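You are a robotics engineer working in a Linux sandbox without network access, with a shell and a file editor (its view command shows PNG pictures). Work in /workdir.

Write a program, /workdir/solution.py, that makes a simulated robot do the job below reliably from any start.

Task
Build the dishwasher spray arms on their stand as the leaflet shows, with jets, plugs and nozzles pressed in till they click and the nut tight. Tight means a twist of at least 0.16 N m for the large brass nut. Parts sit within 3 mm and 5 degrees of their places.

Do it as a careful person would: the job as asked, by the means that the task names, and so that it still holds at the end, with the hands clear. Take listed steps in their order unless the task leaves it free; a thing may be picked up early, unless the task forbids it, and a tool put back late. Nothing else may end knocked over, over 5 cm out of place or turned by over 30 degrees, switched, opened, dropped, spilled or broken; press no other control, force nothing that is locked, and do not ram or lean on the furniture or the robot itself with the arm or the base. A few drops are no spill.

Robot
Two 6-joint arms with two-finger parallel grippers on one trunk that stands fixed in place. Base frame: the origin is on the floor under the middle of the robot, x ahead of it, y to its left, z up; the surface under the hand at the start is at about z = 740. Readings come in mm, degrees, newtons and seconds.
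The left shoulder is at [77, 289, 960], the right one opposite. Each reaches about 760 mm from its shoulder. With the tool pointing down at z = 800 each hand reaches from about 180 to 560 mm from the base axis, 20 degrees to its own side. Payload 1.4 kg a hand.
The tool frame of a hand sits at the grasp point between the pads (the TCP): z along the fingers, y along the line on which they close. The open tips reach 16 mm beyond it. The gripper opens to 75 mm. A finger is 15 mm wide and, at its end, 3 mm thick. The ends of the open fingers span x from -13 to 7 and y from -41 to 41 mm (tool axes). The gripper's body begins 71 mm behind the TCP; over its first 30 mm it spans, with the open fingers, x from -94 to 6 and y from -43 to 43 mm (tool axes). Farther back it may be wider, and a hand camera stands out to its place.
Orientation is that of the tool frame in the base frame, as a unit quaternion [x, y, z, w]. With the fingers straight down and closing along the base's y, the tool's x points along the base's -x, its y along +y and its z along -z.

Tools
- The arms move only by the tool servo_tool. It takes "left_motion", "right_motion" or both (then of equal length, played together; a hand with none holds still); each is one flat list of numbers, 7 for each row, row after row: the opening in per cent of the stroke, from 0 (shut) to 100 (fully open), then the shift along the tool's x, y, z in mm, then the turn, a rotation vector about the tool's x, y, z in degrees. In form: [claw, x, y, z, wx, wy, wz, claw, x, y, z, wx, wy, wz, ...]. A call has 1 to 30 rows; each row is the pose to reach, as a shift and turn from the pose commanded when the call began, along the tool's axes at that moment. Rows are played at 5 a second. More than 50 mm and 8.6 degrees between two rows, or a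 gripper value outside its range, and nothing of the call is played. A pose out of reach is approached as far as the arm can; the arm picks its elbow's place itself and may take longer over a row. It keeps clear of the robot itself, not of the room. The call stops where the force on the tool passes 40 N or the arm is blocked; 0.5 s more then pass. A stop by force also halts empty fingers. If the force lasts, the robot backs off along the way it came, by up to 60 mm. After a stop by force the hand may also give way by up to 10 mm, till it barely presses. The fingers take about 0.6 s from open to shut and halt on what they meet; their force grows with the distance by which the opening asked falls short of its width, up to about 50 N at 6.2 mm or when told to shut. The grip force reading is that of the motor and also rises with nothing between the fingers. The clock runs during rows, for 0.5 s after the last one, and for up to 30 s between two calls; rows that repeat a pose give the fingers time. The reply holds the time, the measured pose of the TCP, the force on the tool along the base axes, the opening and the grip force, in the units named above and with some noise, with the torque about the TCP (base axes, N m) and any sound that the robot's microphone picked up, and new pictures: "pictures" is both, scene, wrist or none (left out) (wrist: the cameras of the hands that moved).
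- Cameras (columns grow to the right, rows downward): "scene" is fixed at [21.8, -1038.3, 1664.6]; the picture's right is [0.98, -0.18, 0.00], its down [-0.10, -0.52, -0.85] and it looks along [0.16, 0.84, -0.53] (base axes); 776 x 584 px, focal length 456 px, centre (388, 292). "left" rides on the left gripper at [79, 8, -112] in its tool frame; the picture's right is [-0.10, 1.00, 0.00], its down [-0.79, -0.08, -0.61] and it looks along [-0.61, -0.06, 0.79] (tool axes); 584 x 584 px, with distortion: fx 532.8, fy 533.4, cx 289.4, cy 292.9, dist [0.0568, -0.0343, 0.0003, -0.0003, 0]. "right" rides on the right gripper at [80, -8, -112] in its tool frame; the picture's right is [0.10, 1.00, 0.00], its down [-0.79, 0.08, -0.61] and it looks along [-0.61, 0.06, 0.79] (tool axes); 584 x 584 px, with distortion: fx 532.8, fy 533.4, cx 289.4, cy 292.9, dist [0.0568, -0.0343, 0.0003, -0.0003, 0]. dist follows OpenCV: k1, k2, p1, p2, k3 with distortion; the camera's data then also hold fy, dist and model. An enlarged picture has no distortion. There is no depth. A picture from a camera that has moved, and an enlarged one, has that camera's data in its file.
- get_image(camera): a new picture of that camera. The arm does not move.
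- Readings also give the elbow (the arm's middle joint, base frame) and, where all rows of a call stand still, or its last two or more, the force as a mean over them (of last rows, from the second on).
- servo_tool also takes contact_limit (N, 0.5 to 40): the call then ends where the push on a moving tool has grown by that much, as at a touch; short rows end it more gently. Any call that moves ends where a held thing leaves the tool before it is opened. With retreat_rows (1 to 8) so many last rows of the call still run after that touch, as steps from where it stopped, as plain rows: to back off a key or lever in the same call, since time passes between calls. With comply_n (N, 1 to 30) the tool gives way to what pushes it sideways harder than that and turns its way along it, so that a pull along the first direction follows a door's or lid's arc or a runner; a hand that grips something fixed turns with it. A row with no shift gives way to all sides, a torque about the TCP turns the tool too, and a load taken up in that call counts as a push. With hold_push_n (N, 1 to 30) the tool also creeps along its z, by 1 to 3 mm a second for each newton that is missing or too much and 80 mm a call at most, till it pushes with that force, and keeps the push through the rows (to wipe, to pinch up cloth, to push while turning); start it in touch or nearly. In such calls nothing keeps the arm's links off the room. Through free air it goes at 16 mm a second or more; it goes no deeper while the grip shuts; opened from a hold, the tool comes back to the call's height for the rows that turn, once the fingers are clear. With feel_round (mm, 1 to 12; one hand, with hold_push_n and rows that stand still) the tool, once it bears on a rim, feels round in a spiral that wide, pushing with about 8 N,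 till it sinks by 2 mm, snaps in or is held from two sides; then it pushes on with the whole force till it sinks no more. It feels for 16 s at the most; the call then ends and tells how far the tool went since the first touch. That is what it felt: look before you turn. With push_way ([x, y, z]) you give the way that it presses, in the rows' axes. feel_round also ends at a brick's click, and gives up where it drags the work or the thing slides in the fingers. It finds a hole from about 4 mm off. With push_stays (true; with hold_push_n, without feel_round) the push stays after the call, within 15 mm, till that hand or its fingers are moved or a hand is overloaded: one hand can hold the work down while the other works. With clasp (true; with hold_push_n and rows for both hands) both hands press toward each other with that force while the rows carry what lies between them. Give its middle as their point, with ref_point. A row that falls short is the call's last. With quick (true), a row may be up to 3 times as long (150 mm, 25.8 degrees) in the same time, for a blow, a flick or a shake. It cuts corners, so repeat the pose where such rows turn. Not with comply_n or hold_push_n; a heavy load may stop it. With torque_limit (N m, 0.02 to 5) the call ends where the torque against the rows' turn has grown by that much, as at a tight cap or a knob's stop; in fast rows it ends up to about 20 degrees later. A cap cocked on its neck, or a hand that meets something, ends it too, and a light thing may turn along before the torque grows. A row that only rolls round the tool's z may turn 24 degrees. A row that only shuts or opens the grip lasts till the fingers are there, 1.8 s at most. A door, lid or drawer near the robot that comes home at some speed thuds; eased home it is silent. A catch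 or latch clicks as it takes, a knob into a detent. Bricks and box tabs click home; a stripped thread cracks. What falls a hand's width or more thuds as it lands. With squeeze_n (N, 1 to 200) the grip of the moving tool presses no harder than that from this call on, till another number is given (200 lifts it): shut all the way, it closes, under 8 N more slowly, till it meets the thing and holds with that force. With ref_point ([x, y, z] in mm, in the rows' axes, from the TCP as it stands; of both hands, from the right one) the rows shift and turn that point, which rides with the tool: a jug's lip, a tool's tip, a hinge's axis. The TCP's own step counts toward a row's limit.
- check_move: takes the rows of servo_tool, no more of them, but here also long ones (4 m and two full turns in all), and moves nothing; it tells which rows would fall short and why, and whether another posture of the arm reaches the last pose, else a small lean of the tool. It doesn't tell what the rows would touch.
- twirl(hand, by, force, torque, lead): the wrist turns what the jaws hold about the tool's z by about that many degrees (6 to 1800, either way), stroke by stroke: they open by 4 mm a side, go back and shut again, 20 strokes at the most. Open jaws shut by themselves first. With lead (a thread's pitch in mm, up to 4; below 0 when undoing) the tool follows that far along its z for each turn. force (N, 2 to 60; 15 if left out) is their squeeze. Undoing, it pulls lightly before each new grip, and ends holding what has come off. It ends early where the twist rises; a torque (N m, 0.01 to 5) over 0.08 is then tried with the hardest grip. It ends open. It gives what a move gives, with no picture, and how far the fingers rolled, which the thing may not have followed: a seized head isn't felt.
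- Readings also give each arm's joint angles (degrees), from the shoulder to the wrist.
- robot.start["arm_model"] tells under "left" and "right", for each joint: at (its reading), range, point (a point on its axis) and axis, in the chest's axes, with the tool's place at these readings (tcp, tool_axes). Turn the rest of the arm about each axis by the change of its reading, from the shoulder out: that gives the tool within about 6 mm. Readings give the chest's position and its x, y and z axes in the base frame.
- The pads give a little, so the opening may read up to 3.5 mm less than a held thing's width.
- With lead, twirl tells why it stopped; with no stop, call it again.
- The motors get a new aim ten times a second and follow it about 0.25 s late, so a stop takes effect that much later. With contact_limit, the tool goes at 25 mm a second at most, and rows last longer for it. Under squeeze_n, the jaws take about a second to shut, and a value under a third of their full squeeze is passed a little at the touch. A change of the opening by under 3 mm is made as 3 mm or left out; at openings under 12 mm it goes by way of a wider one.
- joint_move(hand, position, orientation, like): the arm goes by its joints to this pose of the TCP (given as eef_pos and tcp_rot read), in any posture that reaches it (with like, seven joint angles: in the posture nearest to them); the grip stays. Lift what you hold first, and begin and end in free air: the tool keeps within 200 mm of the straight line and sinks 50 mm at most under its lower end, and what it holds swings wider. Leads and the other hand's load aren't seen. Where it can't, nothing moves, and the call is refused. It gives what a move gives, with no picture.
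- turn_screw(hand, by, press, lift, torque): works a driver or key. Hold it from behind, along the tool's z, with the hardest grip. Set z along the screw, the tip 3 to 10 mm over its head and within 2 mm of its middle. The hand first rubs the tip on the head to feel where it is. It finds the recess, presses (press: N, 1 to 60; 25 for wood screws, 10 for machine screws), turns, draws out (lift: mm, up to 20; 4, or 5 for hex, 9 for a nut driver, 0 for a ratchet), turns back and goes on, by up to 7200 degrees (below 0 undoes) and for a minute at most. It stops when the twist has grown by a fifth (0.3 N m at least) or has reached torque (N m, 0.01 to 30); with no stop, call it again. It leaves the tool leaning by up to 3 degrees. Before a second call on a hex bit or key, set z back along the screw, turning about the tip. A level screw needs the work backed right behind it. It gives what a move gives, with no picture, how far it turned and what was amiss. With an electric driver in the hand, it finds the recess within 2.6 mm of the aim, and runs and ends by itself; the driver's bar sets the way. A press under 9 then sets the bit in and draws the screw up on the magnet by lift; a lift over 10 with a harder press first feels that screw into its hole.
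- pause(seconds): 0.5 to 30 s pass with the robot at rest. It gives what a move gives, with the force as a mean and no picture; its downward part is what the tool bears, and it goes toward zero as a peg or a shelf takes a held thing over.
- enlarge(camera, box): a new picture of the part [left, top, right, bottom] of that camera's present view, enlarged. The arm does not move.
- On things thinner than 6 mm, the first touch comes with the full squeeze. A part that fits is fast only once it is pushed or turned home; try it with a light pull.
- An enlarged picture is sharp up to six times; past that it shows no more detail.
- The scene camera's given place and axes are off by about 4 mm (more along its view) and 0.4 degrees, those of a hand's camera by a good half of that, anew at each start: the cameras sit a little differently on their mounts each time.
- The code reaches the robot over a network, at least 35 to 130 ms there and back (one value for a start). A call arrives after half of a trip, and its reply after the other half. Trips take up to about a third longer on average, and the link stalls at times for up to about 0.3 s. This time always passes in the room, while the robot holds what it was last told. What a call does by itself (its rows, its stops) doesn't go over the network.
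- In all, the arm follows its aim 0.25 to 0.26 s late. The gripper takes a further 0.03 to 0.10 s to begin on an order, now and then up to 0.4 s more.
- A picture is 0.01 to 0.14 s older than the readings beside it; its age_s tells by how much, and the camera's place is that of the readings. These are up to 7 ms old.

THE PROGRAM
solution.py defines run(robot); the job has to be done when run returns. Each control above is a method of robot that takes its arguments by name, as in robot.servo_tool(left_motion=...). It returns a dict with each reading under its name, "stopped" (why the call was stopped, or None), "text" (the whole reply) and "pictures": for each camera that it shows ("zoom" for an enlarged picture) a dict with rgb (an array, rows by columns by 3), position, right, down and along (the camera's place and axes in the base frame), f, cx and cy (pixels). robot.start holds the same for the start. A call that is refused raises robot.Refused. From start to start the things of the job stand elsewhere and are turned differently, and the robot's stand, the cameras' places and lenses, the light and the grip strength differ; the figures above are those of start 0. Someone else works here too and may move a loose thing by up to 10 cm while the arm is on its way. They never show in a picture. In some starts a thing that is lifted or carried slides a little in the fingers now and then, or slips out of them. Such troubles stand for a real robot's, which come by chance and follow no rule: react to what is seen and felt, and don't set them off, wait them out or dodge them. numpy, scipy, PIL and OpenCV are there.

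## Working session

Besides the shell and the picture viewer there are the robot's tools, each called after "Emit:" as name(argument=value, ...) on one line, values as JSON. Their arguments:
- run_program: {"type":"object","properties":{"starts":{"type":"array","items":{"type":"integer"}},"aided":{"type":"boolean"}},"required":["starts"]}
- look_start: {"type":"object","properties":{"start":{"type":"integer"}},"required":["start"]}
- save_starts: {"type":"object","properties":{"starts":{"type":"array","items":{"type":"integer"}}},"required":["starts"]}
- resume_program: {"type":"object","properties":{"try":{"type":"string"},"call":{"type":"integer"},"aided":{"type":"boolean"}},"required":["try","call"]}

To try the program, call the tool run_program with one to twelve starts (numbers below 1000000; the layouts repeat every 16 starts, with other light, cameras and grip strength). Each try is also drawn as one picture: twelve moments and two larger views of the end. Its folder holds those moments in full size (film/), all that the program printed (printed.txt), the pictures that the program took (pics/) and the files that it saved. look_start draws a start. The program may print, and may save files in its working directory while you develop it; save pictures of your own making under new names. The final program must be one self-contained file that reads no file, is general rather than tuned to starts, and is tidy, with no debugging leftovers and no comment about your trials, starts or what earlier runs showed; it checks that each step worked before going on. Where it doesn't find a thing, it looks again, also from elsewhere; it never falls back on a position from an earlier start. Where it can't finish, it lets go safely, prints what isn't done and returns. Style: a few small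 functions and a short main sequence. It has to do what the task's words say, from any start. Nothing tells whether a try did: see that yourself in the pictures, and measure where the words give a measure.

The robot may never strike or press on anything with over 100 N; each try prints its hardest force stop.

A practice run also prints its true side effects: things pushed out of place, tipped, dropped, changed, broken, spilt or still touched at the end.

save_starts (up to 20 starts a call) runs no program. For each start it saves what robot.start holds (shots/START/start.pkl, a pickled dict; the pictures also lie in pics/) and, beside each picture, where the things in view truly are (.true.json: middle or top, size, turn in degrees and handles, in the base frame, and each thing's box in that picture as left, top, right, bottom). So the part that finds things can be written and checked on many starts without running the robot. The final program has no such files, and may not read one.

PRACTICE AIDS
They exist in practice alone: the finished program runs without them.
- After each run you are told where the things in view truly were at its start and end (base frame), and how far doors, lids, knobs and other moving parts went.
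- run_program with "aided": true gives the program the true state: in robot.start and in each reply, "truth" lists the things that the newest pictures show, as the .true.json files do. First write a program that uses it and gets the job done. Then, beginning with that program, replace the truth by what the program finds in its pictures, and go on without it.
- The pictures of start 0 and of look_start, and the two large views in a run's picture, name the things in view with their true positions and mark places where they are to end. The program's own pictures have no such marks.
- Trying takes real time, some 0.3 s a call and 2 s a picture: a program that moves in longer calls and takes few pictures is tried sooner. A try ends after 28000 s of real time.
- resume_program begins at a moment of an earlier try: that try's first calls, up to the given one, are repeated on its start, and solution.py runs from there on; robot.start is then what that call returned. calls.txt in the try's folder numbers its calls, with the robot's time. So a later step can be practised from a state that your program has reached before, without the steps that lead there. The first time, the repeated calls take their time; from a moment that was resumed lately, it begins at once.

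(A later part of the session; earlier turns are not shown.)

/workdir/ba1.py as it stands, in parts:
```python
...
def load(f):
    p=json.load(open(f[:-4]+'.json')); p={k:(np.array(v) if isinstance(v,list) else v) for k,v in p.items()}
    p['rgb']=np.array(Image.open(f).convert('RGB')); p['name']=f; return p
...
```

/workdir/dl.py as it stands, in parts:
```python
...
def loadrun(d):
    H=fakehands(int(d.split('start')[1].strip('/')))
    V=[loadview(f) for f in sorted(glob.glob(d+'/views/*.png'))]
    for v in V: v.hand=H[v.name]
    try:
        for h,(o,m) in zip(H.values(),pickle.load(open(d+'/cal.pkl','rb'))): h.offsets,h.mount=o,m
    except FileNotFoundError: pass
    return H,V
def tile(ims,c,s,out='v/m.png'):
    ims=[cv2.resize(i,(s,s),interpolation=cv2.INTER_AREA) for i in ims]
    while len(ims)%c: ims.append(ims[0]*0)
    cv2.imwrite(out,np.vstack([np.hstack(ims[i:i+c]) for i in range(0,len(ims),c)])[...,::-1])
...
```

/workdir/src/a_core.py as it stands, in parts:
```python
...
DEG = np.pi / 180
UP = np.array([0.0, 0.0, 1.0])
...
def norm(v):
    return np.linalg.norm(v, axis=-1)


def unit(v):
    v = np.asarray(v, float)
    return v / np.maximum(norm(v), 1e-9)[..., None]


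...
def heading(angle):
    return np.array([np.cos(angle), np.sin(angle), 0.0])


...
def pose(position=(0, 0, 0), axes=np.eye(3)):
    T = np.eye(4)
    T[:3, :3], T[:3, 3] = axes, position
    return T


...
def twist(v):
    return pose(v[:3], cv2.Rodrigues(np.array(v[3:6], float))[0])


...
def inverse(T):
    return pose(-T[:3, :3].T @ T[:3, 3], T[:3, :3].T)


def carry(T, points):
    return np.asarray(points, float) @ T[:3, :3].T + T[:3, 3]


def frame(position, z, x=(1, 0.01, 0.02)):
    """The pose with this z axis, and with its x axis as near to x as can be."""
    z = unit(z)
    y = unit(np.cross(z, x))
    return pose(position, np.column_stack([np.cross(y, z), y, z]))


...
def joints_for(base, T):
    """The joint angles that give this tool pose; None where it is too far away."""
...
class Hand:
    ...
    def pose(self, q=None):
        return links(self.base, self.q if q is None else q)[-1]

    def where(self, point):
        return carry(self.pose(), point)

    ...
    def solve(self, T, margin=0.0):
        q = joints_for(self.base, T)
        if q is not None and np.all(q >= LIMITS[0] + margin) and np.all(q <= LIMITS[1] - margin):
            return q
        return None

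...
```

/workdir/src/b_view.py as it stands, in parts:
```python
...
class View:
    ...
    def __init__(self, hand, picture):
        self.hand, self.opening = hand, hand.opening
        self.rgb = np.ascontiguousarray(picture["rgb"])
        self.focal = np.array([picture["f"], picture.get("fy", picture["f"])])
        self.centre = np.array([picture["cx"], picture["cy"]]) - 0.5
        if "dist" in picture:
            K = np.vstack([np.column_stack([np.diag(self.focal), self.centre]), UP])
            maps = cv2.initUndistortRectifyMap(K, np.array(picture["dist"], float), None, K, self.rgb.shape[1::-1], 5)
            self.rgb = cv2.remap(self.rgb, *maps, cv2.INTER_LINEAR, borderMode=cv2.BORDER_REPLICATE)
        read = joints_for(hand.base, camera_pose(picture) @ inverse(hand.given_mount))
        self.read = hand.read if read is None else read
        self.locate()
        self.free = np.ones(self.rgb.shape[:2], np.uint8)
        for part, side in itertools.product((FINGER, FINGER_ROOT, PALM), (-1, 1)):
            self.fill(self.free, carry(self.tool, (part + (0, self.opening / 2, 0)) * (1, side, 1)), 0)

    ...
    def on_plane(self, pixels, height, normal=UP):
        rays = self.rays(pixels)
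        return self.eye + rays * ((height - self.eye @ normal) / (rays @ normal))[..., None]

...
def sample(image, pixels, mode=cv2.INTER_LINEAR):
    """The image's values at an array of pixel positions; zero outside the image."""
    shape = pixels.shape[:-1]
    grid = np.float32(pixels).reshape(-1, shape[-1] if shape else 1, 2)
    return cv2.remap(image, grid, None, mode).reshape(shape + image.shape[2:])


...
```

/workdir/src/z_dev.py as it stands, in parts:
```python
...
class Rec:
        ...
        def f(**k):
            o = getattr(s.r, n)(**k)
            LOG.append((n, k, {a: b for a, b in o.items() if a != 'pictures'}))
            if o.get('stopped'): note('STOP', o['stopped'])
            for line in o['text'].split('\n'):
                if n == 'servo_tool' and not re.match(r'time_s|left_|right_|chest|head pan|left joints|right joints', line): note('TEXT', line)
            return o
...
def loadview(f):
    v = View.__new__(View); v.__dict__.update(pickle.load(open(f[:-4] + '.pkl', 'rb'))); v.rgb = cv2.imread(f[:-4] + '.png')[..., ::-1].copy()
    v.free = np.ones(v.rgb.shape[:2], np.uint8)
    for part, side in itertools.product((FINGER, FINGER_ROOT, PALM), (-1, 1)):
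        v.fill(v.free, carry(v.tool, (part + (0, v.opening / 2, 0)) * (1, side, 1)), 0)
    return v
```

Emit:
run_program(starts=[1,2,4,5,6,9,11,12], aided=true)

```text
start 1: the program ran to its end; ended at 212 s after 100 calls; force stops 0; side effects: none; picture: runs/008_start1/film.png
truly, at the start (base frame, mm): spray arm stand middle [594.0, 60.0, 812.0], turned -97.0 degrees; white bearing ring middle [518.0, -261.0, 753.0], turned -9.0 degrees; steel wash arm middle [443.0, -1.0, 765.0], turned -97.0 degrees; orange spacer middle [459.0, -322.0, 763.0], turned 72.0 degrees; green rinse arm middle [381.0, 7.0, 762.0], turned -97.0 degrees; white bearing ring middle [378.0, -243.0, 745.0], turned 173.0 degrees; blue wash jet middle [558.0, 352.0, 756.0], turned -51.0 degrees; blue wash jet middle [612.0, 371.0, 756.0], turned -157.0 degrees; blue wash jet middle [648.0, 173.0, 748.0], turned 134.0 degrees; blue wash jet middle [409.0, 291.0, 748.0], turned 121.0 degrees; blue wash jet middle [452.0, 356.0, 756.0], turned -33.0 degrees; blue wash jet middle [416.0, 231.0, 748.0], turned -90.0 degrees; red end plug middle [663.0, 267.0, 750.0], turned -77.0 degrees; red end plug middle [518.0, 377.0, 758.0], turned 45.0 degrees; yellow rinse nozzle middle [412.0, -419.0, 747.0], turned 120.0 degrees; yellow rinse nozzle middle [513.0, -355.0, 755.0], turned -167.0 degrees
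truly, at the end (base frame, mm): spray arm stand middle [594.0, 60.0, 812.0], turned -97.0 degrees; white bearing ring middle [518.0, -261.0, 753.0], turned -9.0 degrees; steel wash arm middle [443.0, -1.0, 765.0], turned -97.0 degrees; orange spacer middle [459.0, -322.0, 763.0], turned 72.0 degrees; green rinse arm middle [381.0, 7.0, 762.0], turned -97.0 degrees; white bearing ring middle [378.0, -243.0, 745.0], turned 173.0 degrees; blue wash jet middle [558.0, 352.0, 756.0], turned -51.0 degrees; blue wash jet middle [612.0, 371.0, 756.0], turned -157.0 degrees; blue wash jet middle [409.0, 291.0, 748.0], turned 121.0 degrees; blue wash jet middle [452.0, 356.0, 756.0], turned -33.0 degrees; blue wash jet middle [416.0, 231.0, 748.0], turned -90.0 degrees; red end plug middle [663.0, 267.0, 750.0], turned -77.0 degrees; red end plug middle [518.0, 377.0, 758.0], turned 45.0 degrees; yellow rinse nozzle middle [412.0, -419.0, 747.0], turned 120.0 degrees; yellow rinse nozzle middle [513.0, -355.0, 755.0], turned -167.0 degrees; yellow rinse nozzle middle [472.0, -442.0, 747.0], turned -75.0 degrees

start 2: the program ran to its end; ended at 213 s after 108 calls; force stops 0; side effects: none; picture: runs/008_start2/film.png
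truly, at the start (base frame, mm): spray arm stand middle [590.0, -3.0, 812.0], turned -66.0 degrees; white bearing ring middle [524.0, -176.0, 753.0], turned -70.0 degrees; steel wash arm middle [443.0, 25.0, 765.0], turned -92.0 degrees; orange spacer middle [520.0, -244.0, 763.0], turned -179.0 degrees; green rinse arm middle [354.0, 37.0, 756.0], turned 87.0 degrees; white bearing ring middle [366.0, -206.0, 745.0], turned -31.0 degrees; blue wash jet middle [520.0, 380.0, 756.0], turned 21.0 degrees; blue wash jet middle [457.0, 245.0, 756.0], turned -38.0 degrees; blue wash jet middle [379.0, 316.0, 748.0], turned -125.0 degrees; blue wash jet middle [445.0, 389.0, 756.0], turned -23.0 degrees; red end plug middle [614.0, 265.0, 750.0], turned -73.0 degrees; red end plug middle [405.0, 382.0, 758.0], turned -2.0 degrees; yellow rinse nozzle middle [612.0, -401.0, 747.0], turned -47.0 degrees; yellow rinse nozzle middle [553.0, -364.0, 750.0], turned -101.0 degrees; yellow rinse nozzle middle [404.0, -318.0, 747.0], turned 25.0 degrees; large brass nut middle [371.0, -269.0, 747.0], turned -83.0 degrees
truly, at the end (base frame, mm): spray arm stand middle [590.0, -3.0, 812.0], turned -66.0 degrees; white bearing ring middle [524.0, -176.0, 753.0], turned -70.0 degrees; steel wash arm middle [443.0, 25.0, 765.0], turned -92.0 degrees; orange spacer middle [520.0, -244.0, 763.0], turned -179.0 degrees; green rinse arm middle [354.0, 37.0, 756.0], turned 87.0 degrees; white bearing ring middle [366.0, -206.0, 745.0], turned -31.0 degrees; blue wash jet middle [520.0, 380.0, 756.0], turned 21.0 degrees; blue wash jet middle [545.0, 425.0, 756.0], turned -7.0 degrees; blue wash jet middle [457.0, 245.0, 756.0], turned -38.0 degrees; blue wash jet middle [379.0,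 316.0, 748.0], turned -125.0 degrees; blue wash jet middle [621.0, 329.0, 748.0], turned -16.0 degrees; blue wash jet middle [445.0, 389.0, 756.0], turned -23.0 degrees; red end plug middle [614.0, 265.0, 750.0], turned -73.0 degrees; red end plug middle [405.0, 382.0, 758.0], turned -2.0 degrees; yellow rinse nozzle middle [612.0, -401.0, 747.0], turned -47.0 degrees; yellow rinse nozzle middle [553.0, -364.0, 750.0], turned -101.0 degrees

start 4: the program ran to its end; ended at 331 s after 169 calls; force stops 0; side effects: none; picture: runs/008_start4/film.png
truly, at the start (base frame, mm): spray arm stand middle [526.0, -27.0, 812.0], turned 171.0 degrees; white bearing ring middle [397.0, -292.0, 753.0], turned 12.0 degrees; steel wash arm middle [386.0, -49.0, 765.0], turned -94.0 degrees; orange spacer middle [320.0, -266.0, 755.0], turned -1.0 degrees; green rinse arm middle [322.0, -67.0, 762.0], turned -98.0 degrees; white bearing ring middle [511.0, -441.0, 752.0], turned -8.0 degrees; blue wash jet middle [382.0, 301.0, 756.0], turned -147.0 degrees; blue wash jet middle [555.0, 323.0, 756.0], turned -145.0 degrees; blue wash jet middle [423.0, 306.0, 756.0], turned -141.0 degrees; blue wash jet middle [633.0, 282.0, 748.0], turned 45.0 degrees; blue wash jet middle [540.0, 147.0, 756.0], turned -115.0 degrees; red end plug middle [356.0, 144.0, 750.0], turned 84.0 degrees; red end plug middle [393.0, 172.0, 758.0], turned 176.0 degrees; yellow rinse nozzle middle [475.0, -397.0, 755.0], turned 121.0 degrees; yellow rinse nozzle middle [438.0, -352.0, 755.0], turned 73.0 degrees; yellow rinse nozzle middle [351.0, -381.0, 747.0], turned -48.0 degrees
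truly, at the end (base frame, mm): spray arm stand middle [526.0, -27.0, 812.0], turned 171.0 degrees; white bearing ring middle [397.0, -292.0, 753.0], turned 12.0 degrees; steel wash arm middle [386.0, -49.0, 765.0], turned -94.0 degrees; orange spacer middle [320.0, -266.0, 755.0], turned -1.0 degrees; green rinse arm middle [322.0, -67.0, 762.0], turned -98.0 degrees; white bearing ring middle [511.0, -441.0, 752.0], turned -8.0 degrees; blue wash jet middle [492.0, 207.0, 756.0], turned 162.0 degrees; blue wash jet middle [382.0, 301.0, 756.0], turned -147.0 degrees; blue wash jet middle [555.0, 323.0, 756.0], turned -145.0 degrees; blue wash jet middle [423.0, 306.0, 756.0], turned -141.0 degrees; blue wash jet middle [633.0, 282.0, 748.0], turned 45.0 degrees; blue wash jet middle [540.0, 147.0, 756.0], turned -115.0 degrees; red end plug middle [356.0, 144.0, 750.0], turned 84.0 degrees; red end plug middle [393.0, 172.0, 758.0], turned 176.0 degrees; yellow rinse nozzle middle [475.0, -397.0, 755.0], turned 121.0 degrees; yellow rinse nozzle middle [438.0, -352.0, 755.0], turned 73.0 degrees

start 5: the program ran to its end; ended at 343 s after 165 calls; force stops 0; side effects: none; picture: runs/008_start5/film.png
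truly, at the start (base frame, mm): spray arm stand middle [490.0, 1.0, 812.0], turned -71.0 degrees; white bearing ring middle [340.0, -219.0, 753.0], turned 126.0 degrees; steel wash arm middle [338.0, -12.0, 765.0], turned -88.0 degrees; orange spacer middle [502.0, -427.0, 755.0], turned -15.0 degrees; green rinse arm middle [275.0, -14.0, 762.0], turned -88.0 degrees; white bearing ring middle [524.0, -331.0, 753.0], turned 110.0 degrees; blue wash jet middle [295.0, 339.0, 748.0], turned 81.0 degrees; blue wash jet middle [497.0, 365.0, 756.0], turned -54.0 degrees; blue wash jet middle [453.0, 241.0, 756.0], turned 169.0 degrees; blue wash jet middle [347.0, 232.0, 756.0], turned -92.0 degrees; blue wash jet middle [345.0, 416.0, 748.0], turned 85.0 degrees; blue wash jet middle [379.0, 371.0, 756.0], turned 38.0 degrees; red end plug middle [513.0, 285.0, 758.0], turned -147.0 degrees; red end plug middle [426.0, 428.0, 750.0], turned 131.0 degrees; yellow rinse nozzle middle [362.0, -293.0, 755.0], turned 51.0 degrees; yellow rinse nozzle middle [281.0, -283.0, 747.0], turned 86.0 degrees
truly, at the end (base frame, mm): spray arm stand middle [490.0, 1.0, 812.0], turned -71.0 degrees; white bearing ring middle [340.0, -219.0, 753.0], turned 126.0 degrees; steel wash arm middle [338.0, -12.0, 765.0], turned -88.0 degrees; orange spacer middle [502.0, -427.0, 755.0], turned -15.0 degrees; green rinse arm middle [275.0, -14.0, 762.0], turned -88.0 degrees; white bearing ring middle [524.0, -331.0, 753.0], turned 110.0 degrees; blue wash jet middle [295.0, 339.0, 748.0], turned 81.0 degrees; blue wash jet middle [497.0, 365.0, 756.0], turned -54.0 degrees; blue wash jet middle [453.0, 241.0, 756.0], turned 169.0 degrees; blue wash jet middle [347.0, 232.0, 756.0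], turned -92.0 degrees; blue wash jet middle [345.0, 416.0, 748.0], turned 85.0 degrees; blue wash jet middle [379.0, 371.0, 756.0], turned 38.0 degrees; red end plug middle [513.0, 285.0, 758.0], turned -147.0 degrees; red end plug middle [426.0, 428.0, 750.0], turned 131.0 degrees; yellow rinse nozzle middle [362.0, -293.0, 755.0], turned 51.0 degrees; yellow rinse nozzle middle [281.0, -283.0, 747.0], turned 86.0 degrees

start 6: the program ran to its end; ended at 215 s after 108 calls; force stops 0; side effects: none; picture: runs/008_start6/film.png
truly, at the start (base frame, mm): spray arm stand middle [456.0, 159.0, 812.0], turned -91.0 degrees; white bearing ring middle [277.0, -279.0, 745.0], turned 45.0 degrees; steel wash arm middle [338.0, 140.0, 765.0], turned -90.0 degrees; orange spacer middle [268.0, -64.0, 755.0], turned 169.0 degrees; green rinse arm middle [275.0, 140.0, 762.0], turned -90.0 degrees; white bearing ring middle [364.0, -132.0, 753.0], turned -76.0 degrees; blue wash jet middle [358.0, 347.0, 756.0], turned -1.0 degrees; blue wash jet middle [376.0, 454.0, 756.0], turned 9.0 degrees; blue wash jet middle [409.0, 342.0, 756.0], turned -10.0 degrees; blue wash jet middle [324.0, 512.0, 756.0], turned 1.0 degrees; blue wash jet middle [269.0, 398.0, 748.0], turned 39.0 degrees; red end plug middle [491.0, 518.0, 758.0], turned -20.0 degrees; red end plug middle [510.0, 375.0, 758.0], turned -52.0 degrees; yellow rinse nozzle middle [537.0, -231.0, 747.0], turned 117.0 degrees; yellow rinse nozzle middle [414.0, -284.0, 747.0], turned -176.0 degrees; large brass nut middle [421.0, -68.0, 755.0], turned -75.0 degrees
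truly, at the end (base frame, mm): spray arm stand middle [456.0, 159.0, 812.0], turned -91.0 degrees; white bearing ring middle [277.0, -279.0, 745.0], turned 45.0 degrees; steel wash arm middle [338.0, 140.0, 765.0], turned -90.0 degrees; orange spacer middle [268.0, -64.0, 755.0], turned 169.0 degrees; green rinse arm middle [275.0, 140.0, 762.0], turned -90.0 degrees; white bearing ring middle [364.0, -132.0, 753.0], turned -76.0 degrees; blue wash jet middle [358.0, 347.0, 756.0], turned -1.0 degrees; blue wash jet middle [376.0, 454.0, 756.0], turned 9.0 degrees; blue wash jet middle [409.0, 342.0, 756.0], turned -10.0 degrees; blue wash jet middle [324.0, 512.0, 756.0], turned 1.0 degrees; blue wash jet middle [269.0, 398.0, 748.0], turned 39.0 degrees; blue wash jet middle [521.0, 417.0, 750.0], turned 14.0 degrees; red end plug middle [491.0, 518.0, 758.0], turned -20.0 degrees; red end plug middle [510.0, 375.0, 758.0], turned -52.0 degrees; yellow rinse nozzle middle [414.0, -284.0, 747.0], turned -176.0 degrees; large brass nut middle [421.0, -68.0, 755.0], turned -75.0 degrees

start 9: the program ran to its end; ended at 221 s after 103 calls; force stops 0; side effects: none; picture: runs/008_start9/film.png
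truly, at the start (base frame, mm): spray arm stand middle [527.0, -66.0, 812.0], turned -86.0 degrees; white bearing ring middle [428.0, -466.0, 749.0], turned -16.0 degrees; steel wash arm middle [386.0, -63.0, 765.0], turned -85.0 degrees; orange spacer middle [502.0, -481.0, 755.0], turned -64.0 degrees; green rinse arm middle [313.0, -26.0, 762.0], turned -87.0 degrees; white bearing ring middle [324.0, -316.0, 745.0], turned -153.0 degrees; blue wash jet middle [440.0, 284.0, 756.0], turned -114.0 degrees; blue wash jet middle [527.0, 213.0, 756.0], turned -31.0 degrees; blue wash jet middle [511.0, 161.0, 756.0], turned -9.0 degrees; blue wash jet middle [480.0, 326.0, 756.0], turned -86.0 degrees; blue wash jet middle [481.0, 142.0, 756.0], turned -1.0 degrees; blue wash jet middle [399.0, 339.0, 748.0], turned 121.0 degrees; red end plug middle [571.0, 303.0, 758.0], turned -11.0 degrees; red end plug middle [385.0, 206.0, 750.0], turned -144.0 degrees; yellow rinse nozzle middle [433.0, -339.0, 755.0], turned -14.0 degrees; yellow rinse nozzle middle [500.0, -437.0, 755.0], turned 112.0 degrees
truly, at the end (base frame, mm): spray arm stand middle [527.0, -66.0, 812.0], turned -86.0 degrees; white bearing ring middle [428.0, -466.0, 749.0], turned -16.0 degrees; steel wash arm middle [386.0, -63.0, 765.0], turned -85.0 degrees; orange spacer middle [502.0, -481.0, 755.0], turned -64.0 degrees; green rinse arm middle [313.0, -26.0, 762.0], turned -87.0 degrees; white bearing ring middle [324.0, -316.0, 745.0], turned -153.0 degrees; blue wash jet middle [440.0, 284.0, 756.0], turned -114.0 degrees; blue wash jet middle [527.0, 213.0, 756.0], turned -31.0 degrees; blue wash jet middle [511.0, 161.0, 756.0], turned -9.0 degrees; blue wash jet middle [480.0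, 326.0, 756.0], turned -86.0 degrees; blue wash jet middle [481.0, 142.0, 756.0], turned -1.0 degrees; blue wash jet middle [399.0, 339.0, 748.0], turned 121.0 degrees; red end plug middle [571.0, 303.0, 758.0], turned -11.0 degrees; red end plug middle [385.0, 206.0, 750.0], turned -144.0 degrees; yellow rinse nozzle middle [433.0, -339.0, 755.0], turned -14.0 degrees; yellow rinse nozzle middle [500.0, -437.0, 755.0], turned 112.0 degrees

start 11: the program ran to its end; ended at 331 s after 168 calls; force stops 0; side effects: none; picture: runs/008_start11/film.png
truly, at the start (base frame, mm): spray arm stand middle [474.0, -70.0, 812.0], turned -97.0 degrees; white bearing ring middle [268.0, -350.0, 745.0], turned -128.0 degrees; steel wash arm middle [338.0, -60.0, 765.0], turned -90.0 degrees; orange spacer middle [431.0, -347.0, 763.0], turned -111.0 degrees; green rinse arm middle [254.0, -31.0, 759.0], turned -95.0 degrees; white bearing ring middle [269.0, -458.0, 745.0], turned -169.0 degrees; blue wash jet middle [440.0, 370.0, 748.0], turned -79.0 degrees; blue wash jet middle [504.0, 195.0, 756.0], turned -158.0 degrees; blue wash jet middle [333.0, 319.0, 756.0], turned -76.0 degrees; blue wash jet middle [439.0, 283.0, 756.0], turned -160.0 degrees; blue wash jet middle [259.0, 265.0, 748.0], turned 41.0 degrees; red end plug middle [500.0, 306.0, 758.0], turned 96.0 degrees; red end plug middle [555.0, 161.0, 750.0], turned -133.0 degrees; yellow rinse nozzle middle [511.0, -408.0, 755.0], turned 41.0 degrees; yellow rinse nozzle middle [429.0, -499.0, 747.0], turned 34.0 degrees; yellow rinse nozzle middle [467.0, -470.0, 747.0], turned 28.0 degrees
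truly, at the end (base frame, mm): spray arm stand middle [474.0, -70.0, 812.0], turned -97.0 degrees; white bearing ring middle [268.0, -350.0, 745.0], turned -128.0 degrees; steel wash arm middle [338.0, -60.0, 765.0], turned -90.0 degrees; orange spacer middle [431.0, -347.0, 763.0], turned -111.0 degrees; green rinse arm middle [254.0, -31.0, 759.0], turned -95.0 degrees; white bearing ring middle [269.0, -458.0, 745.0], turned -169.0 degrees; blue wash jet middle [440.0, 370.0, 748.0], turned -79.0 degrees; blue wash jet middle [504.0, 243.0, 756.0], turned -158.0 degrees; blue wash jet middle [504.0, 195.0, 756.0], turned -158.0 degrees; blue wash jet middle [333.0, 319.0, 756.0], turned -76.0 degrees; blue wash jet middle [439.0, 283.0, 756.0], turned -160.0 degrees; blue wash jet middle [259.0, 265.0, 748.0], turned 41.0 degrees; red end plug middle [500.0, 306.0, 758.0], turned 96.0 degrees; red end plug middle [555.0, 161.0, 750.0], turned -133.0 degrees; yellow rinse nozzle middle [511.0, -408.0, 755.0], turned 41.0 degrees; yellow rinse nozzle middle [429.0, -499.0, 747.0], turned 34.0 degrees

start 12: the program ran to its end; ended at 225 s after 111 calls; force stops 0; side effects: none; picture: runs/008_start12/film.png
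truly, at the start (base frame, mm): spray arm stand middle [528.0, -74.0, 812.0], turned -21.0 degrees; white bearing ring middle [496.0, -222.0, 753.0], turned -156.0 degrees; steel wash arm middle [391.0, -29.0, 765.0], turned -90.0 degrees; orange spacer middle [595.0, -244.0, 753.0], turned -85.0 degrees; green rinse arm middle [328.0, -29.0, 762.0], turned -90.0 degrees; white bearing ring middle [321.0, -337.0, 745.0], turned -147.0 degrees; blue wash jet middle [408.0, 408.0, 748.0], turned -87.0 degrees; blue wash jet middle [329.0, 255.0, 748.0], turned -28.0 degrees; blue wash jet middle [452.0, 280.0, 756.0], turned -79.0 degrees; blue wash jet middle [407.0, 197.0, 756.0], turned 33.0 degrees; blue wash jet middle [466.0, 351.0, 756.0], turned -51.0 degrees; red end plug middle [564.0, 416.0, 750.0], turned 84.0 degrees; red end plug middle [480.0, 194.0, 758.0], turned 19.0 degrees; yellow rinse nozzle middle [344.0, -288.0, 747.0], turned -80.0 degrees; yellow rinse nozzle middle [459.0, -424.0, 747.0], turned -84.0 degrees; yellow rinse nozzle middle [377.0, -433.0, 747.0], turned 154.0 degrees
truly, at the end (base frame, mm): spray arm stand middle [528.0, -74.0, 812.0], turned -21.0 degrees; white bearing ring middle [496.0, -222.0, 753.0], turned -156.0 degrees; steel wash arm middle [391.0, -29.0, 765.0], turned -90.0 degrees; orange spacer middle [595.0, -244.0, 753.0], turned -85.0 degrees; green rinse arm middle [328.0, -29.0, 762.0], turned -90.0 degrees; white bearing ring middle [321.0, -337.0, 745.0], turned -147.0 degrees; blue wash jet middle [408.0, 408.0, 748.0], turned -87.0 degrees; blue wash jet middle [329.0, 255.0, 748.0], turned -28.0 degrees; blue wash jet middle [590.0, 228.0, 748.0], turned -72.0 degrees; blue wash jet middle [452.0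, 280.0, 756.0], turned -79.0 degrees; blue wash jet middle [407.0, 197.0, 756.0], turned 33.0 degrees; blue wash jet middle [466.0, 351.0, 756.0], turned -51.0 degrees; red end plug middle [564.0, 416.0, 750.0], turned 84.0 degrees; red end plug middle [480.0, 194.0, 758.0], turned 19.0 degrees; yellow rinse nozzle middle [344.0, -288.0, 747.0], turned -80.0 degrees; yellow rinse nozzle middle [459.0, -424.0, 747.0], turned -84.0 degrees
```

```bash
cd /workdir; ls runs; df -h . | tail -1; du -sh runs
```

```text
002_start1
003_start15
004_start15
005_start15
005_start31
006_start15
006_start3
006_start31
007_start0
007_start3
008_start1
008_start11
008_start12
008_start2
008_start4
008_start5
008_start6
008_start9
/dev/vda        252G  2.2G   79G   3% /
738M	runs
```

```bash
cd /workdir; cat > src/c_fit.py <<'E'
# ---------------------------------------------------------------- things in pictures

def circle(radius, height, x=0.0, count=36):
    angles = np.arange(count) * 2 * np.pi / count
    return np.column_stack([x + radius * np.cos(angles), radius * np.sin(angles), np.full(count, float(height))])


def turned(*profile):
    return np.vstack([circle(radius, height) for radius, height in profile])


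def block(x, y, low, high):
    return np.array(list(itertools.product((-x, x), (-y, y), (low, high))), float)


class Shape:
    """A thing's looks: convex bodies of one colour, and rims (loop, facing up or down, dark inside)."""

    def __init__(self, name, colour, bodies, rims=()):
        self.name, self.colour, self.bodies, self.rims = name, colour, bodies, rims
        self.cloud = np.vstack([*bodies, *[rim[0] for rim in rims]])
        self.radius = norm(self.cloud[:, :2]).max()
        self.bottom, self.top = self.cloud[:, 2].min(), self.cloud[:, 2].max()


COLOURS = {"blue": (218, 26, 0.16), "red": (4, 13, 0.28), "yellow": (53, 13, 0.45), "orange": (27, 17, 0.55),
           "brass": (43, 15, 0.45), "green": (128, 38, 0.12), "teal": (180, 40, 0.10)}


def tint(rgb, colour):
    """How well pixels match a colour (hue, its tolerance, least saturation), from 0 to 1."""
    hue, tolerance, least = COLOURS[colour]
    hsv = cv2.cvtColor(np.float32(rgb) + 2, cv2.COLOR_RGB2HSV)
    off = abs((hsv[..., 0] - hue + 180) % 360 - 180)
    saturation = hsv[..., 1] * hsv[..., 2] / (hsv[..., 2] + 8)
    return np.clip(0.5 + np.minimum((saturation / least - 1) * 2, (1 - off / tolerance) * 2), 0, 1)


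def edge_points(view, shape, T):
    """Points (in the thing's frame) of the edges that should show, their outward normals, and their kinds."""
    hulls = [body[cv2.convexHull(np.float32(view.pixels(carry(T, body))), returnPoints=False).ravel()]
             for body in shape.bodies]
    eye, scale = carry(inverse(T), view.eye), view.scale(T[:3, 3])
    loops = [(hull, 0, "outline" if shape.colour else "any") for hull in hulls]
    loops += [rim for rim in shape.rims if rim[1] * unit(eye - rim[0].mean(0))[2] > 0.12]
    points, normals, kinds = [], [], []
    for loop, facing, kind in loops:
        loop = np.vstack([loop, loop[:1]])
        corners = view.pixels(carry(T, loop))
        sides = np.diff(corners, axis=0)
        way = np.r_[0, np.cumsum(norm(sides))]
        stops = np.linspace(0, way[-1], int(np.clip(way[-1] / max(scale, 3), 10, 90)), endpoint=False) + 1e-3
        spots = np.column_stack([np.interp(stops, way, c) for c in loop.T])
        pixels = view.pixels(carry(T, spots))
        outward = unit(sides[np.searchsorted(way, stops) - 1] @ [[0, -1], [1, 0]])
        outward *= np.sign(np.sum(outward * (pixels - pixels.mean(0))))
        seen = np.ones(len(spots), bool)
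        for hull in hulls:
            if not facing or facing * (hull[:, 2].mean() - loop[0, 2]) > 0:
                polygon = np.float32(view.pixels(carry(T, hull)))
                seen &= [cv2.pointPolygonTest(polygon, tuple(p), False) < 0 for p in pixels + outward * (1 + 0.2 * scale)]
        points.append(spots[seen])
        normals.append(outward[seen])
        kinds += [kind] * seen.sum()
    return np.vstack(points), np.vstack(normals), np.array(kinds)


def find_edges(view, pixels, normals, kinds, colour, reach):
    """How far off along its normal each edge really is, and how clear it is (nan where it is hidden)."""
    step = max(reach / 12, 0.5)
    offsets = np.arange(-15, 16) * step
    grid = pixels[:, None] + normals[:, None] * offsets[:, None]
    along = normals[:, None, ::-1] * (1, -1) * max(step, 1)
    strip = np.mean([sample(view.smooth, grid + along * k) for k in (-2, -1, 0, 1, 2)], axis=0)
    free = sample(view.free, grid, cv2.INTER_NEAREST) > 0
    slope = (strip[:, 4:] + strip[:, 3:-1] - strip[:, 1:-3] - strip[:, :-4]) / 2
    strength = norm(slope)
    gate = np.where((kinds == "hole")[:, None], slope.sum(2) > 0, 1.0)
    if colour:
        match = np.pad(tint(strip, colour), ((0, 0), (2, 2)), "edge")
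        gate = np.where((kinds == "outline")[:, None], np.clip(match[:, :-8] - match[:, 8:], 0, 1), gate)
    peak = (strength[:, 1:-1] >= strength[:, :-2]) & (strength[:, 1:-1] > strength[:, 2:])
    clear = (gate * strength / (strength + 25))[:, 1:-1] * peak * (free[:, :-6] & free[:, 6:])
    index = np.argmax(clear * np.exp(-0.7 * (offsets[3:-3] / reach) ** 2), axis=1)
    rows = np.arange(len(index))
    a, b, c = (strength[rows, index + k] for k in range(3))
    shift = offsets[3:-3][index] + step * np.clip(0.5 * (c - a) / np.maximum(2 * b - a - c, 1e-6), -0.5, 0.5)
    return shift, np.where(free[:, 12] & free[:, 18], clear[rows, index], np.nan)


def fit(views, shape, T, prior, reaches=(3, 2, 1, 0.6, 0.4)):
    """Moves a pose till the thing's edges lie on those of the pictures.

    `prior` gives further errors for a pose. Returns the pose and the share of the edges that were found.
    """
    score = 0
    for reach in reaches:
        found = []
        for view in views:
            points, normals, kinds = edge_points(view, shape, T)
            pixels, scale = view.pixels(carry(T, points)), view.scale(T[:3, 3])
            shift, clear = find_edges(view, pixels, normals, kinds, shape.colour, max(reach * scale, 2))
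            use = clear > 0.15
            noise = np.hypot(0.2 * reach * scale, 0.5)
            found.append((view, points[use], normals[use] / noise, (pixels + normals * shift[:, None])[use],
                          clear[use], np.isfinite(clear).sum()))

        def misses(T):
            return np.concatenate([np.sum((view.pixels(carry(T, points)) - pixels) * normals, 1)
                                   for view, points, normals, pixels, _, _ in found])

        clear = np.concatenate([f[4] for f in found])
        if len(clear) < 8:
            return T, 0.0
        for robust in (0.2, 1, 1):
            weights = np.sqrt(clear / (1 + robust * misses(T) ** 2))
            errors = np.array([np.r_[misses(S) * weights, prior(S)] for S in [T] + [T @ nudge for nudge in NUDGES]])
            J = (errors[1:] - errors[0]).T / 1e-3
            T = T @ twist(-np.linalg.solve(J.T @ J + np.diag([0.01] * 3 + [1] * 3), J.T @ errors[0]))
        score = np.sum(np.minimum(clear * 2.5, 1) * np.exp(-0.25 * misses(T) ** 2)) / max(sum(f[5] for f in found), 25)
    return T, score


NUDGES = [twist(v) for v in np.eye(6) * 1e-3]

JET = Shape("blue jet", "blue", [turned((8, -6), (8, 4.5), (6.5, 6)), turned((3.9, -6), (3.9, -13.8), (2.9, -15))],
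            [(circle(3, 6), 1, "hole"), (circle(8, -6), -1, "any")])
PLUG = Shape("red plug", "red", [turned((11, -6), (11, 4.5), (9.5, 6)), turned((6, -6), (6, -13.8), (5, -15))],
             [(circle(9.5, 6), 1, "any"), (circle(11, -6), -1, "any")])
NOZZLE = Shape("yellow nozzle", "yellow", [turned((7, -6), (7, 4.5), (5.5, 6)), turned((3, -6), (3, -13), (2.2, -14))],
               [(circle(2, 6), 1, "hole"), (circle(7, -6), -1, "any")])
SPACER = Shape("orange spacer", "orange", [turned((14, -15), (14, 15))],
               [(circle(7.5, 15), 1, "hole"), (circle(7.5, -15), -1, "hole")])
RING = Shape("white ring", None, [turned((18, -5), (18, 5))],
             [(circle(r, 5 * s), s, "any") for r in (7.5, 18) for s in (-1, 1)])
NUT = Shape("brass nut", "brass", [turned((16, -7.5), (16, 7.5))],
            [(circle(r, 7.5 * s), s, kind) for r, kind in ((5, "hole"), (16, "any")) for s in (-1, 1)])


E
python - <<'E'
s=open('/workdir/src/b_view.py').read()
s=s.replace("""        read = joints_for(hand.base""","""        self.smooth = cv2.GaussianBlur(np.float32(self.rgb), (0, 0), 0.8)
        read = joints_for(hand.base""")
open('/workdir/src/b_view.py','w').write(s)
s=open('/workdir/src/z_dev.py').read()
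s=s.replace("    v.free = np.ones(v.rgb","    v.smooth = cv2.GaussianBlur(np.float32(v.rgb), (0, 0), 0.8)\n    v.free = np.ones(v.rgb")
s+='''
def draw(v, shape, T, im=None, col=(255, 0, 255)):
    im = v.rgb.copy() if im is None else im
    p, n, k = edge_points(v, shape, T)
    for x in v.pixels(carry(T, p)):
        if abs(x).max() < 5000: cv2.circle(im, tuple(int(c * 8) for c in x), 10, col, -1, cv2.LINE_AA, 3)
    return im
'''
open('/workdir/src/z_dev.py','w').write(s)
E
cat >> dl.py <<'E'
SH={'jet':JET,'plug':PLUG,'nozzle':NOZZLE,'spacer':SPACER,'ring':RING,'nut':NUT}
def shapeof(t):
    if 'board' in t['name']: return None
    for k in SH:
        if t['name'].endswith(k): return SH[k]
E
cat > an2.py <<'E'
exec(open('dl.py').read())
ims=[]; out=[]
for d in ('runs/007_start0','runs/007_start3'):
    H,V=loadrun(d)
    for v in V:
        if isinstance(v.tag,str): continue
        S=shapeof(v.tag)
        if S is None: continue
        c=np.array(v.tag['centre'])
        if S.colour:
            m=(tint(v.smooth,S.colour)>.5)&(v.free>0); n,lab,st,cen=cv2.connectedComponentsWithStats(m.astype(np.uint8)); k=1+st[1:,4].argmax()
            if st[k,0]==0 or st[k,1]==0 or st[k,0]+st[k,2]==584: continue
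            c=v.on_plane(cen[k],c[2])
        best=[]
        tl=v.tag['tilt']*DEG
        for az in np.arange(0,360,30 if tl else 360)*DEG:
            ax=heading(az)*np.sin(tl)+UP*np.cos(tl)
            T0=frame(c+ax*(S.top+S.bottom)*-0.3,ax)
            T,s=fit([v],S,T0,lambda T:np.r_[(T[:3,3]-T0[:3,3])/8,(T[2,2]-ax[2])/.1,(T[:3,2]-ax)*(.5 if tl else 10)],(4,3,2,1,.6,.4))
            best.append((s,T))
        best.sort(key=lambda x:-x[0]); s,T=best[0]
        im=draw(v,S,T); cv2.putText(im,'%.2f %.0f'%(s,np.arccos(T[2,2])/DEG),(5,40),0,1.4,(255,0,255),2); ims.append(im); out.append((d,V.index(v),S.name,T,s))
pickle.dump(out,open('fits.pkl','wb'))
tile(ims,7,260)
E
time python an2.py
```

```text
real	0m17.945s
user	0m15.428s
sys	0m2.722s
```

View /workdir/v/m.png

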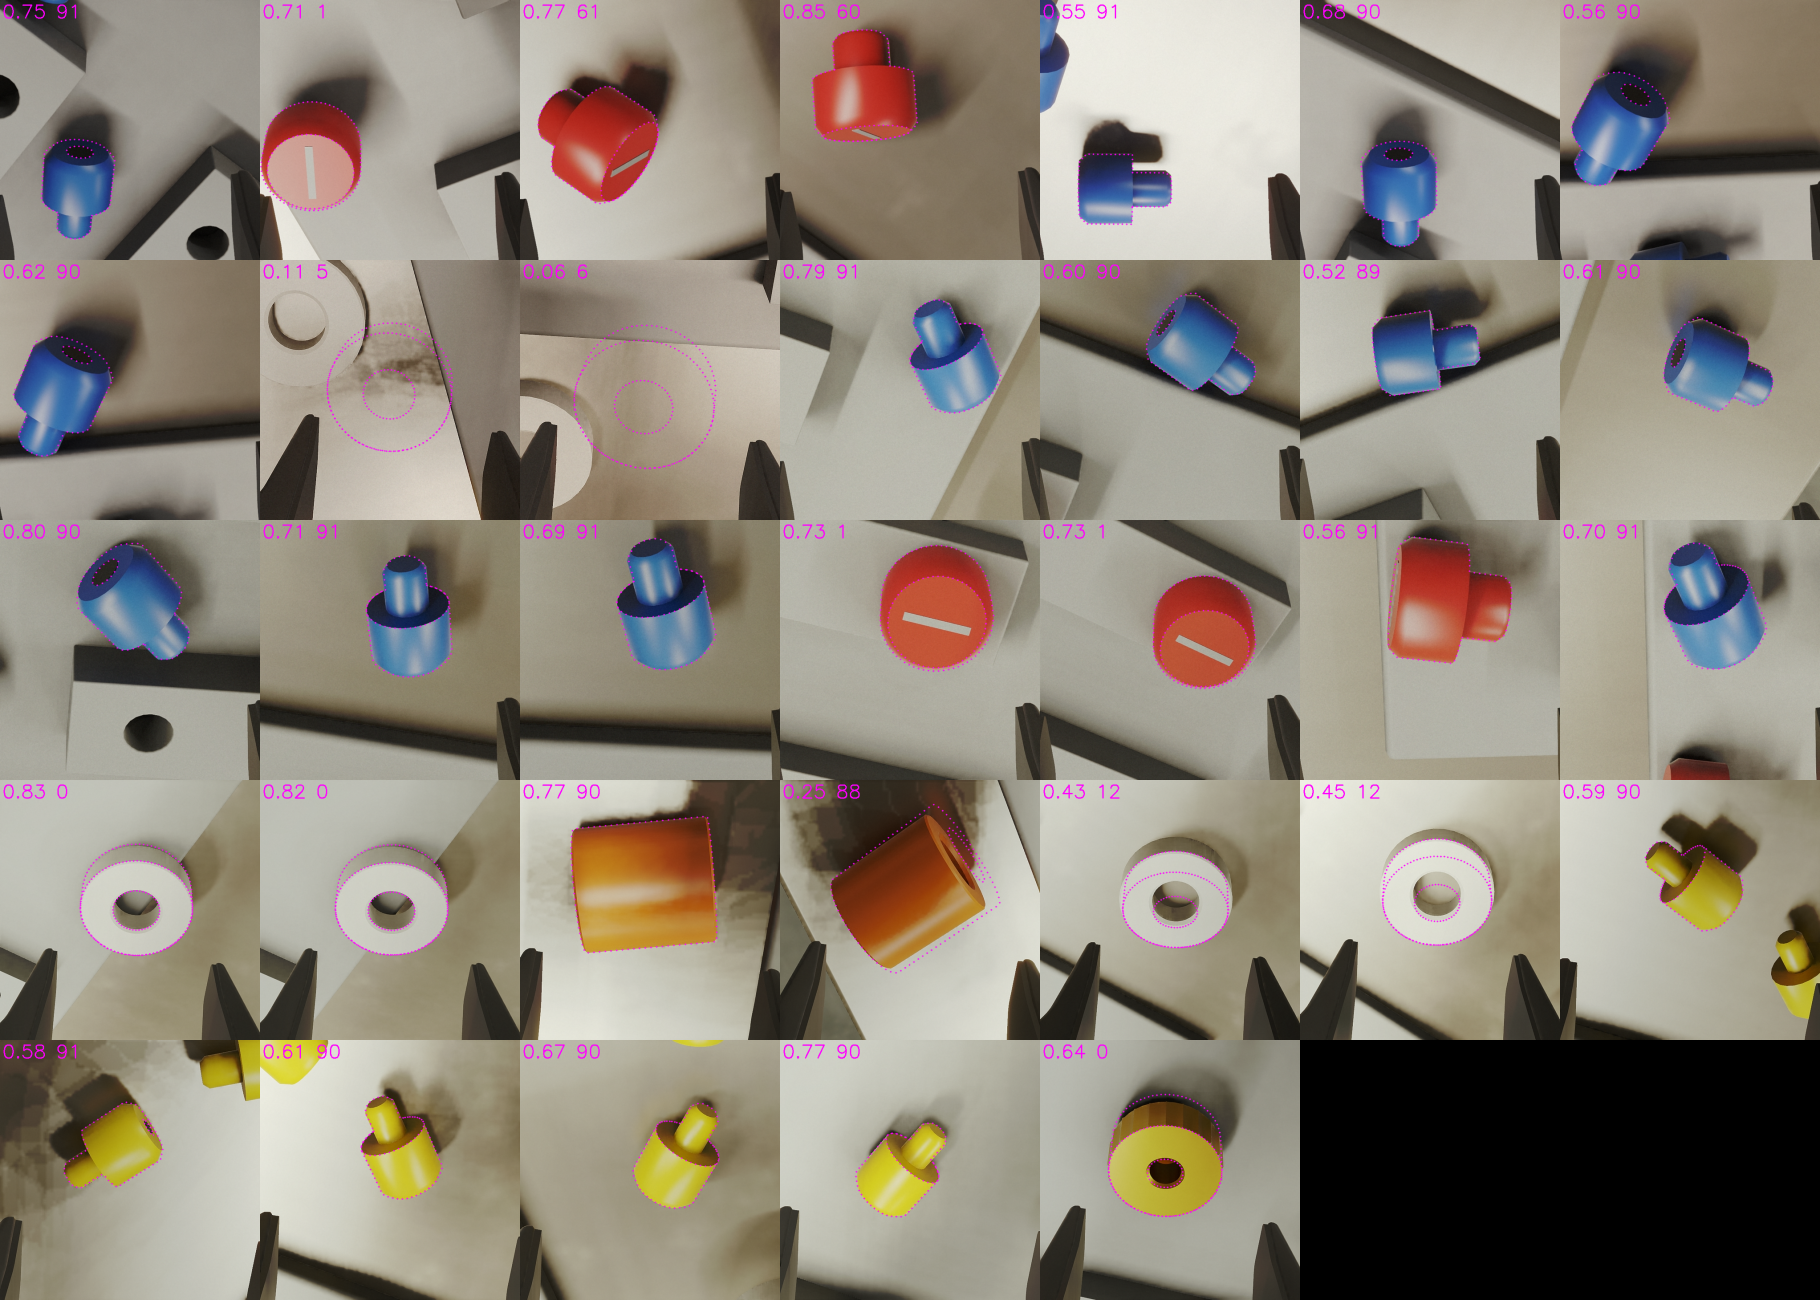

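```bash
cd /workdir; cat > an3.py <<'E'
exec(open('dl.py').read())
F=pickle.load(open('fits.pkl','rb')); R={}; ims=[]
for i in (4,19,30,21,23,32):
    d,k,n,T,s=F[i]
    if d not in R: R[d]=loadrun(d)[1]
    v=R[d][k]; S=[x for x in SH.values() if x.name==n][0]
    p=v.pixels(carry(T,S.cloud)); c=(p.min(0)+p.max(0))/2; h=np.ptp(p,axis=0).max()*.58
    M=np.array([[300/h,0,300-c[0]*300/h],[0,300/h,300-c[1]*300/h]])
    im=cv2.warpAffine(v.rgb,M,(600,600),flags=cv2.INTER_CUBIC)
    for x in v.pixels(carry(T,edge_points(v,S,T)[0])): cv2.circle(im,tuple(int(z*8) for z in M@np.r_[x,1]),10,(255,0,255),-1,16,3)
    ims.append(im)
tile(ims,3,600)
E
python an3.py
```

```text
(no output)
```

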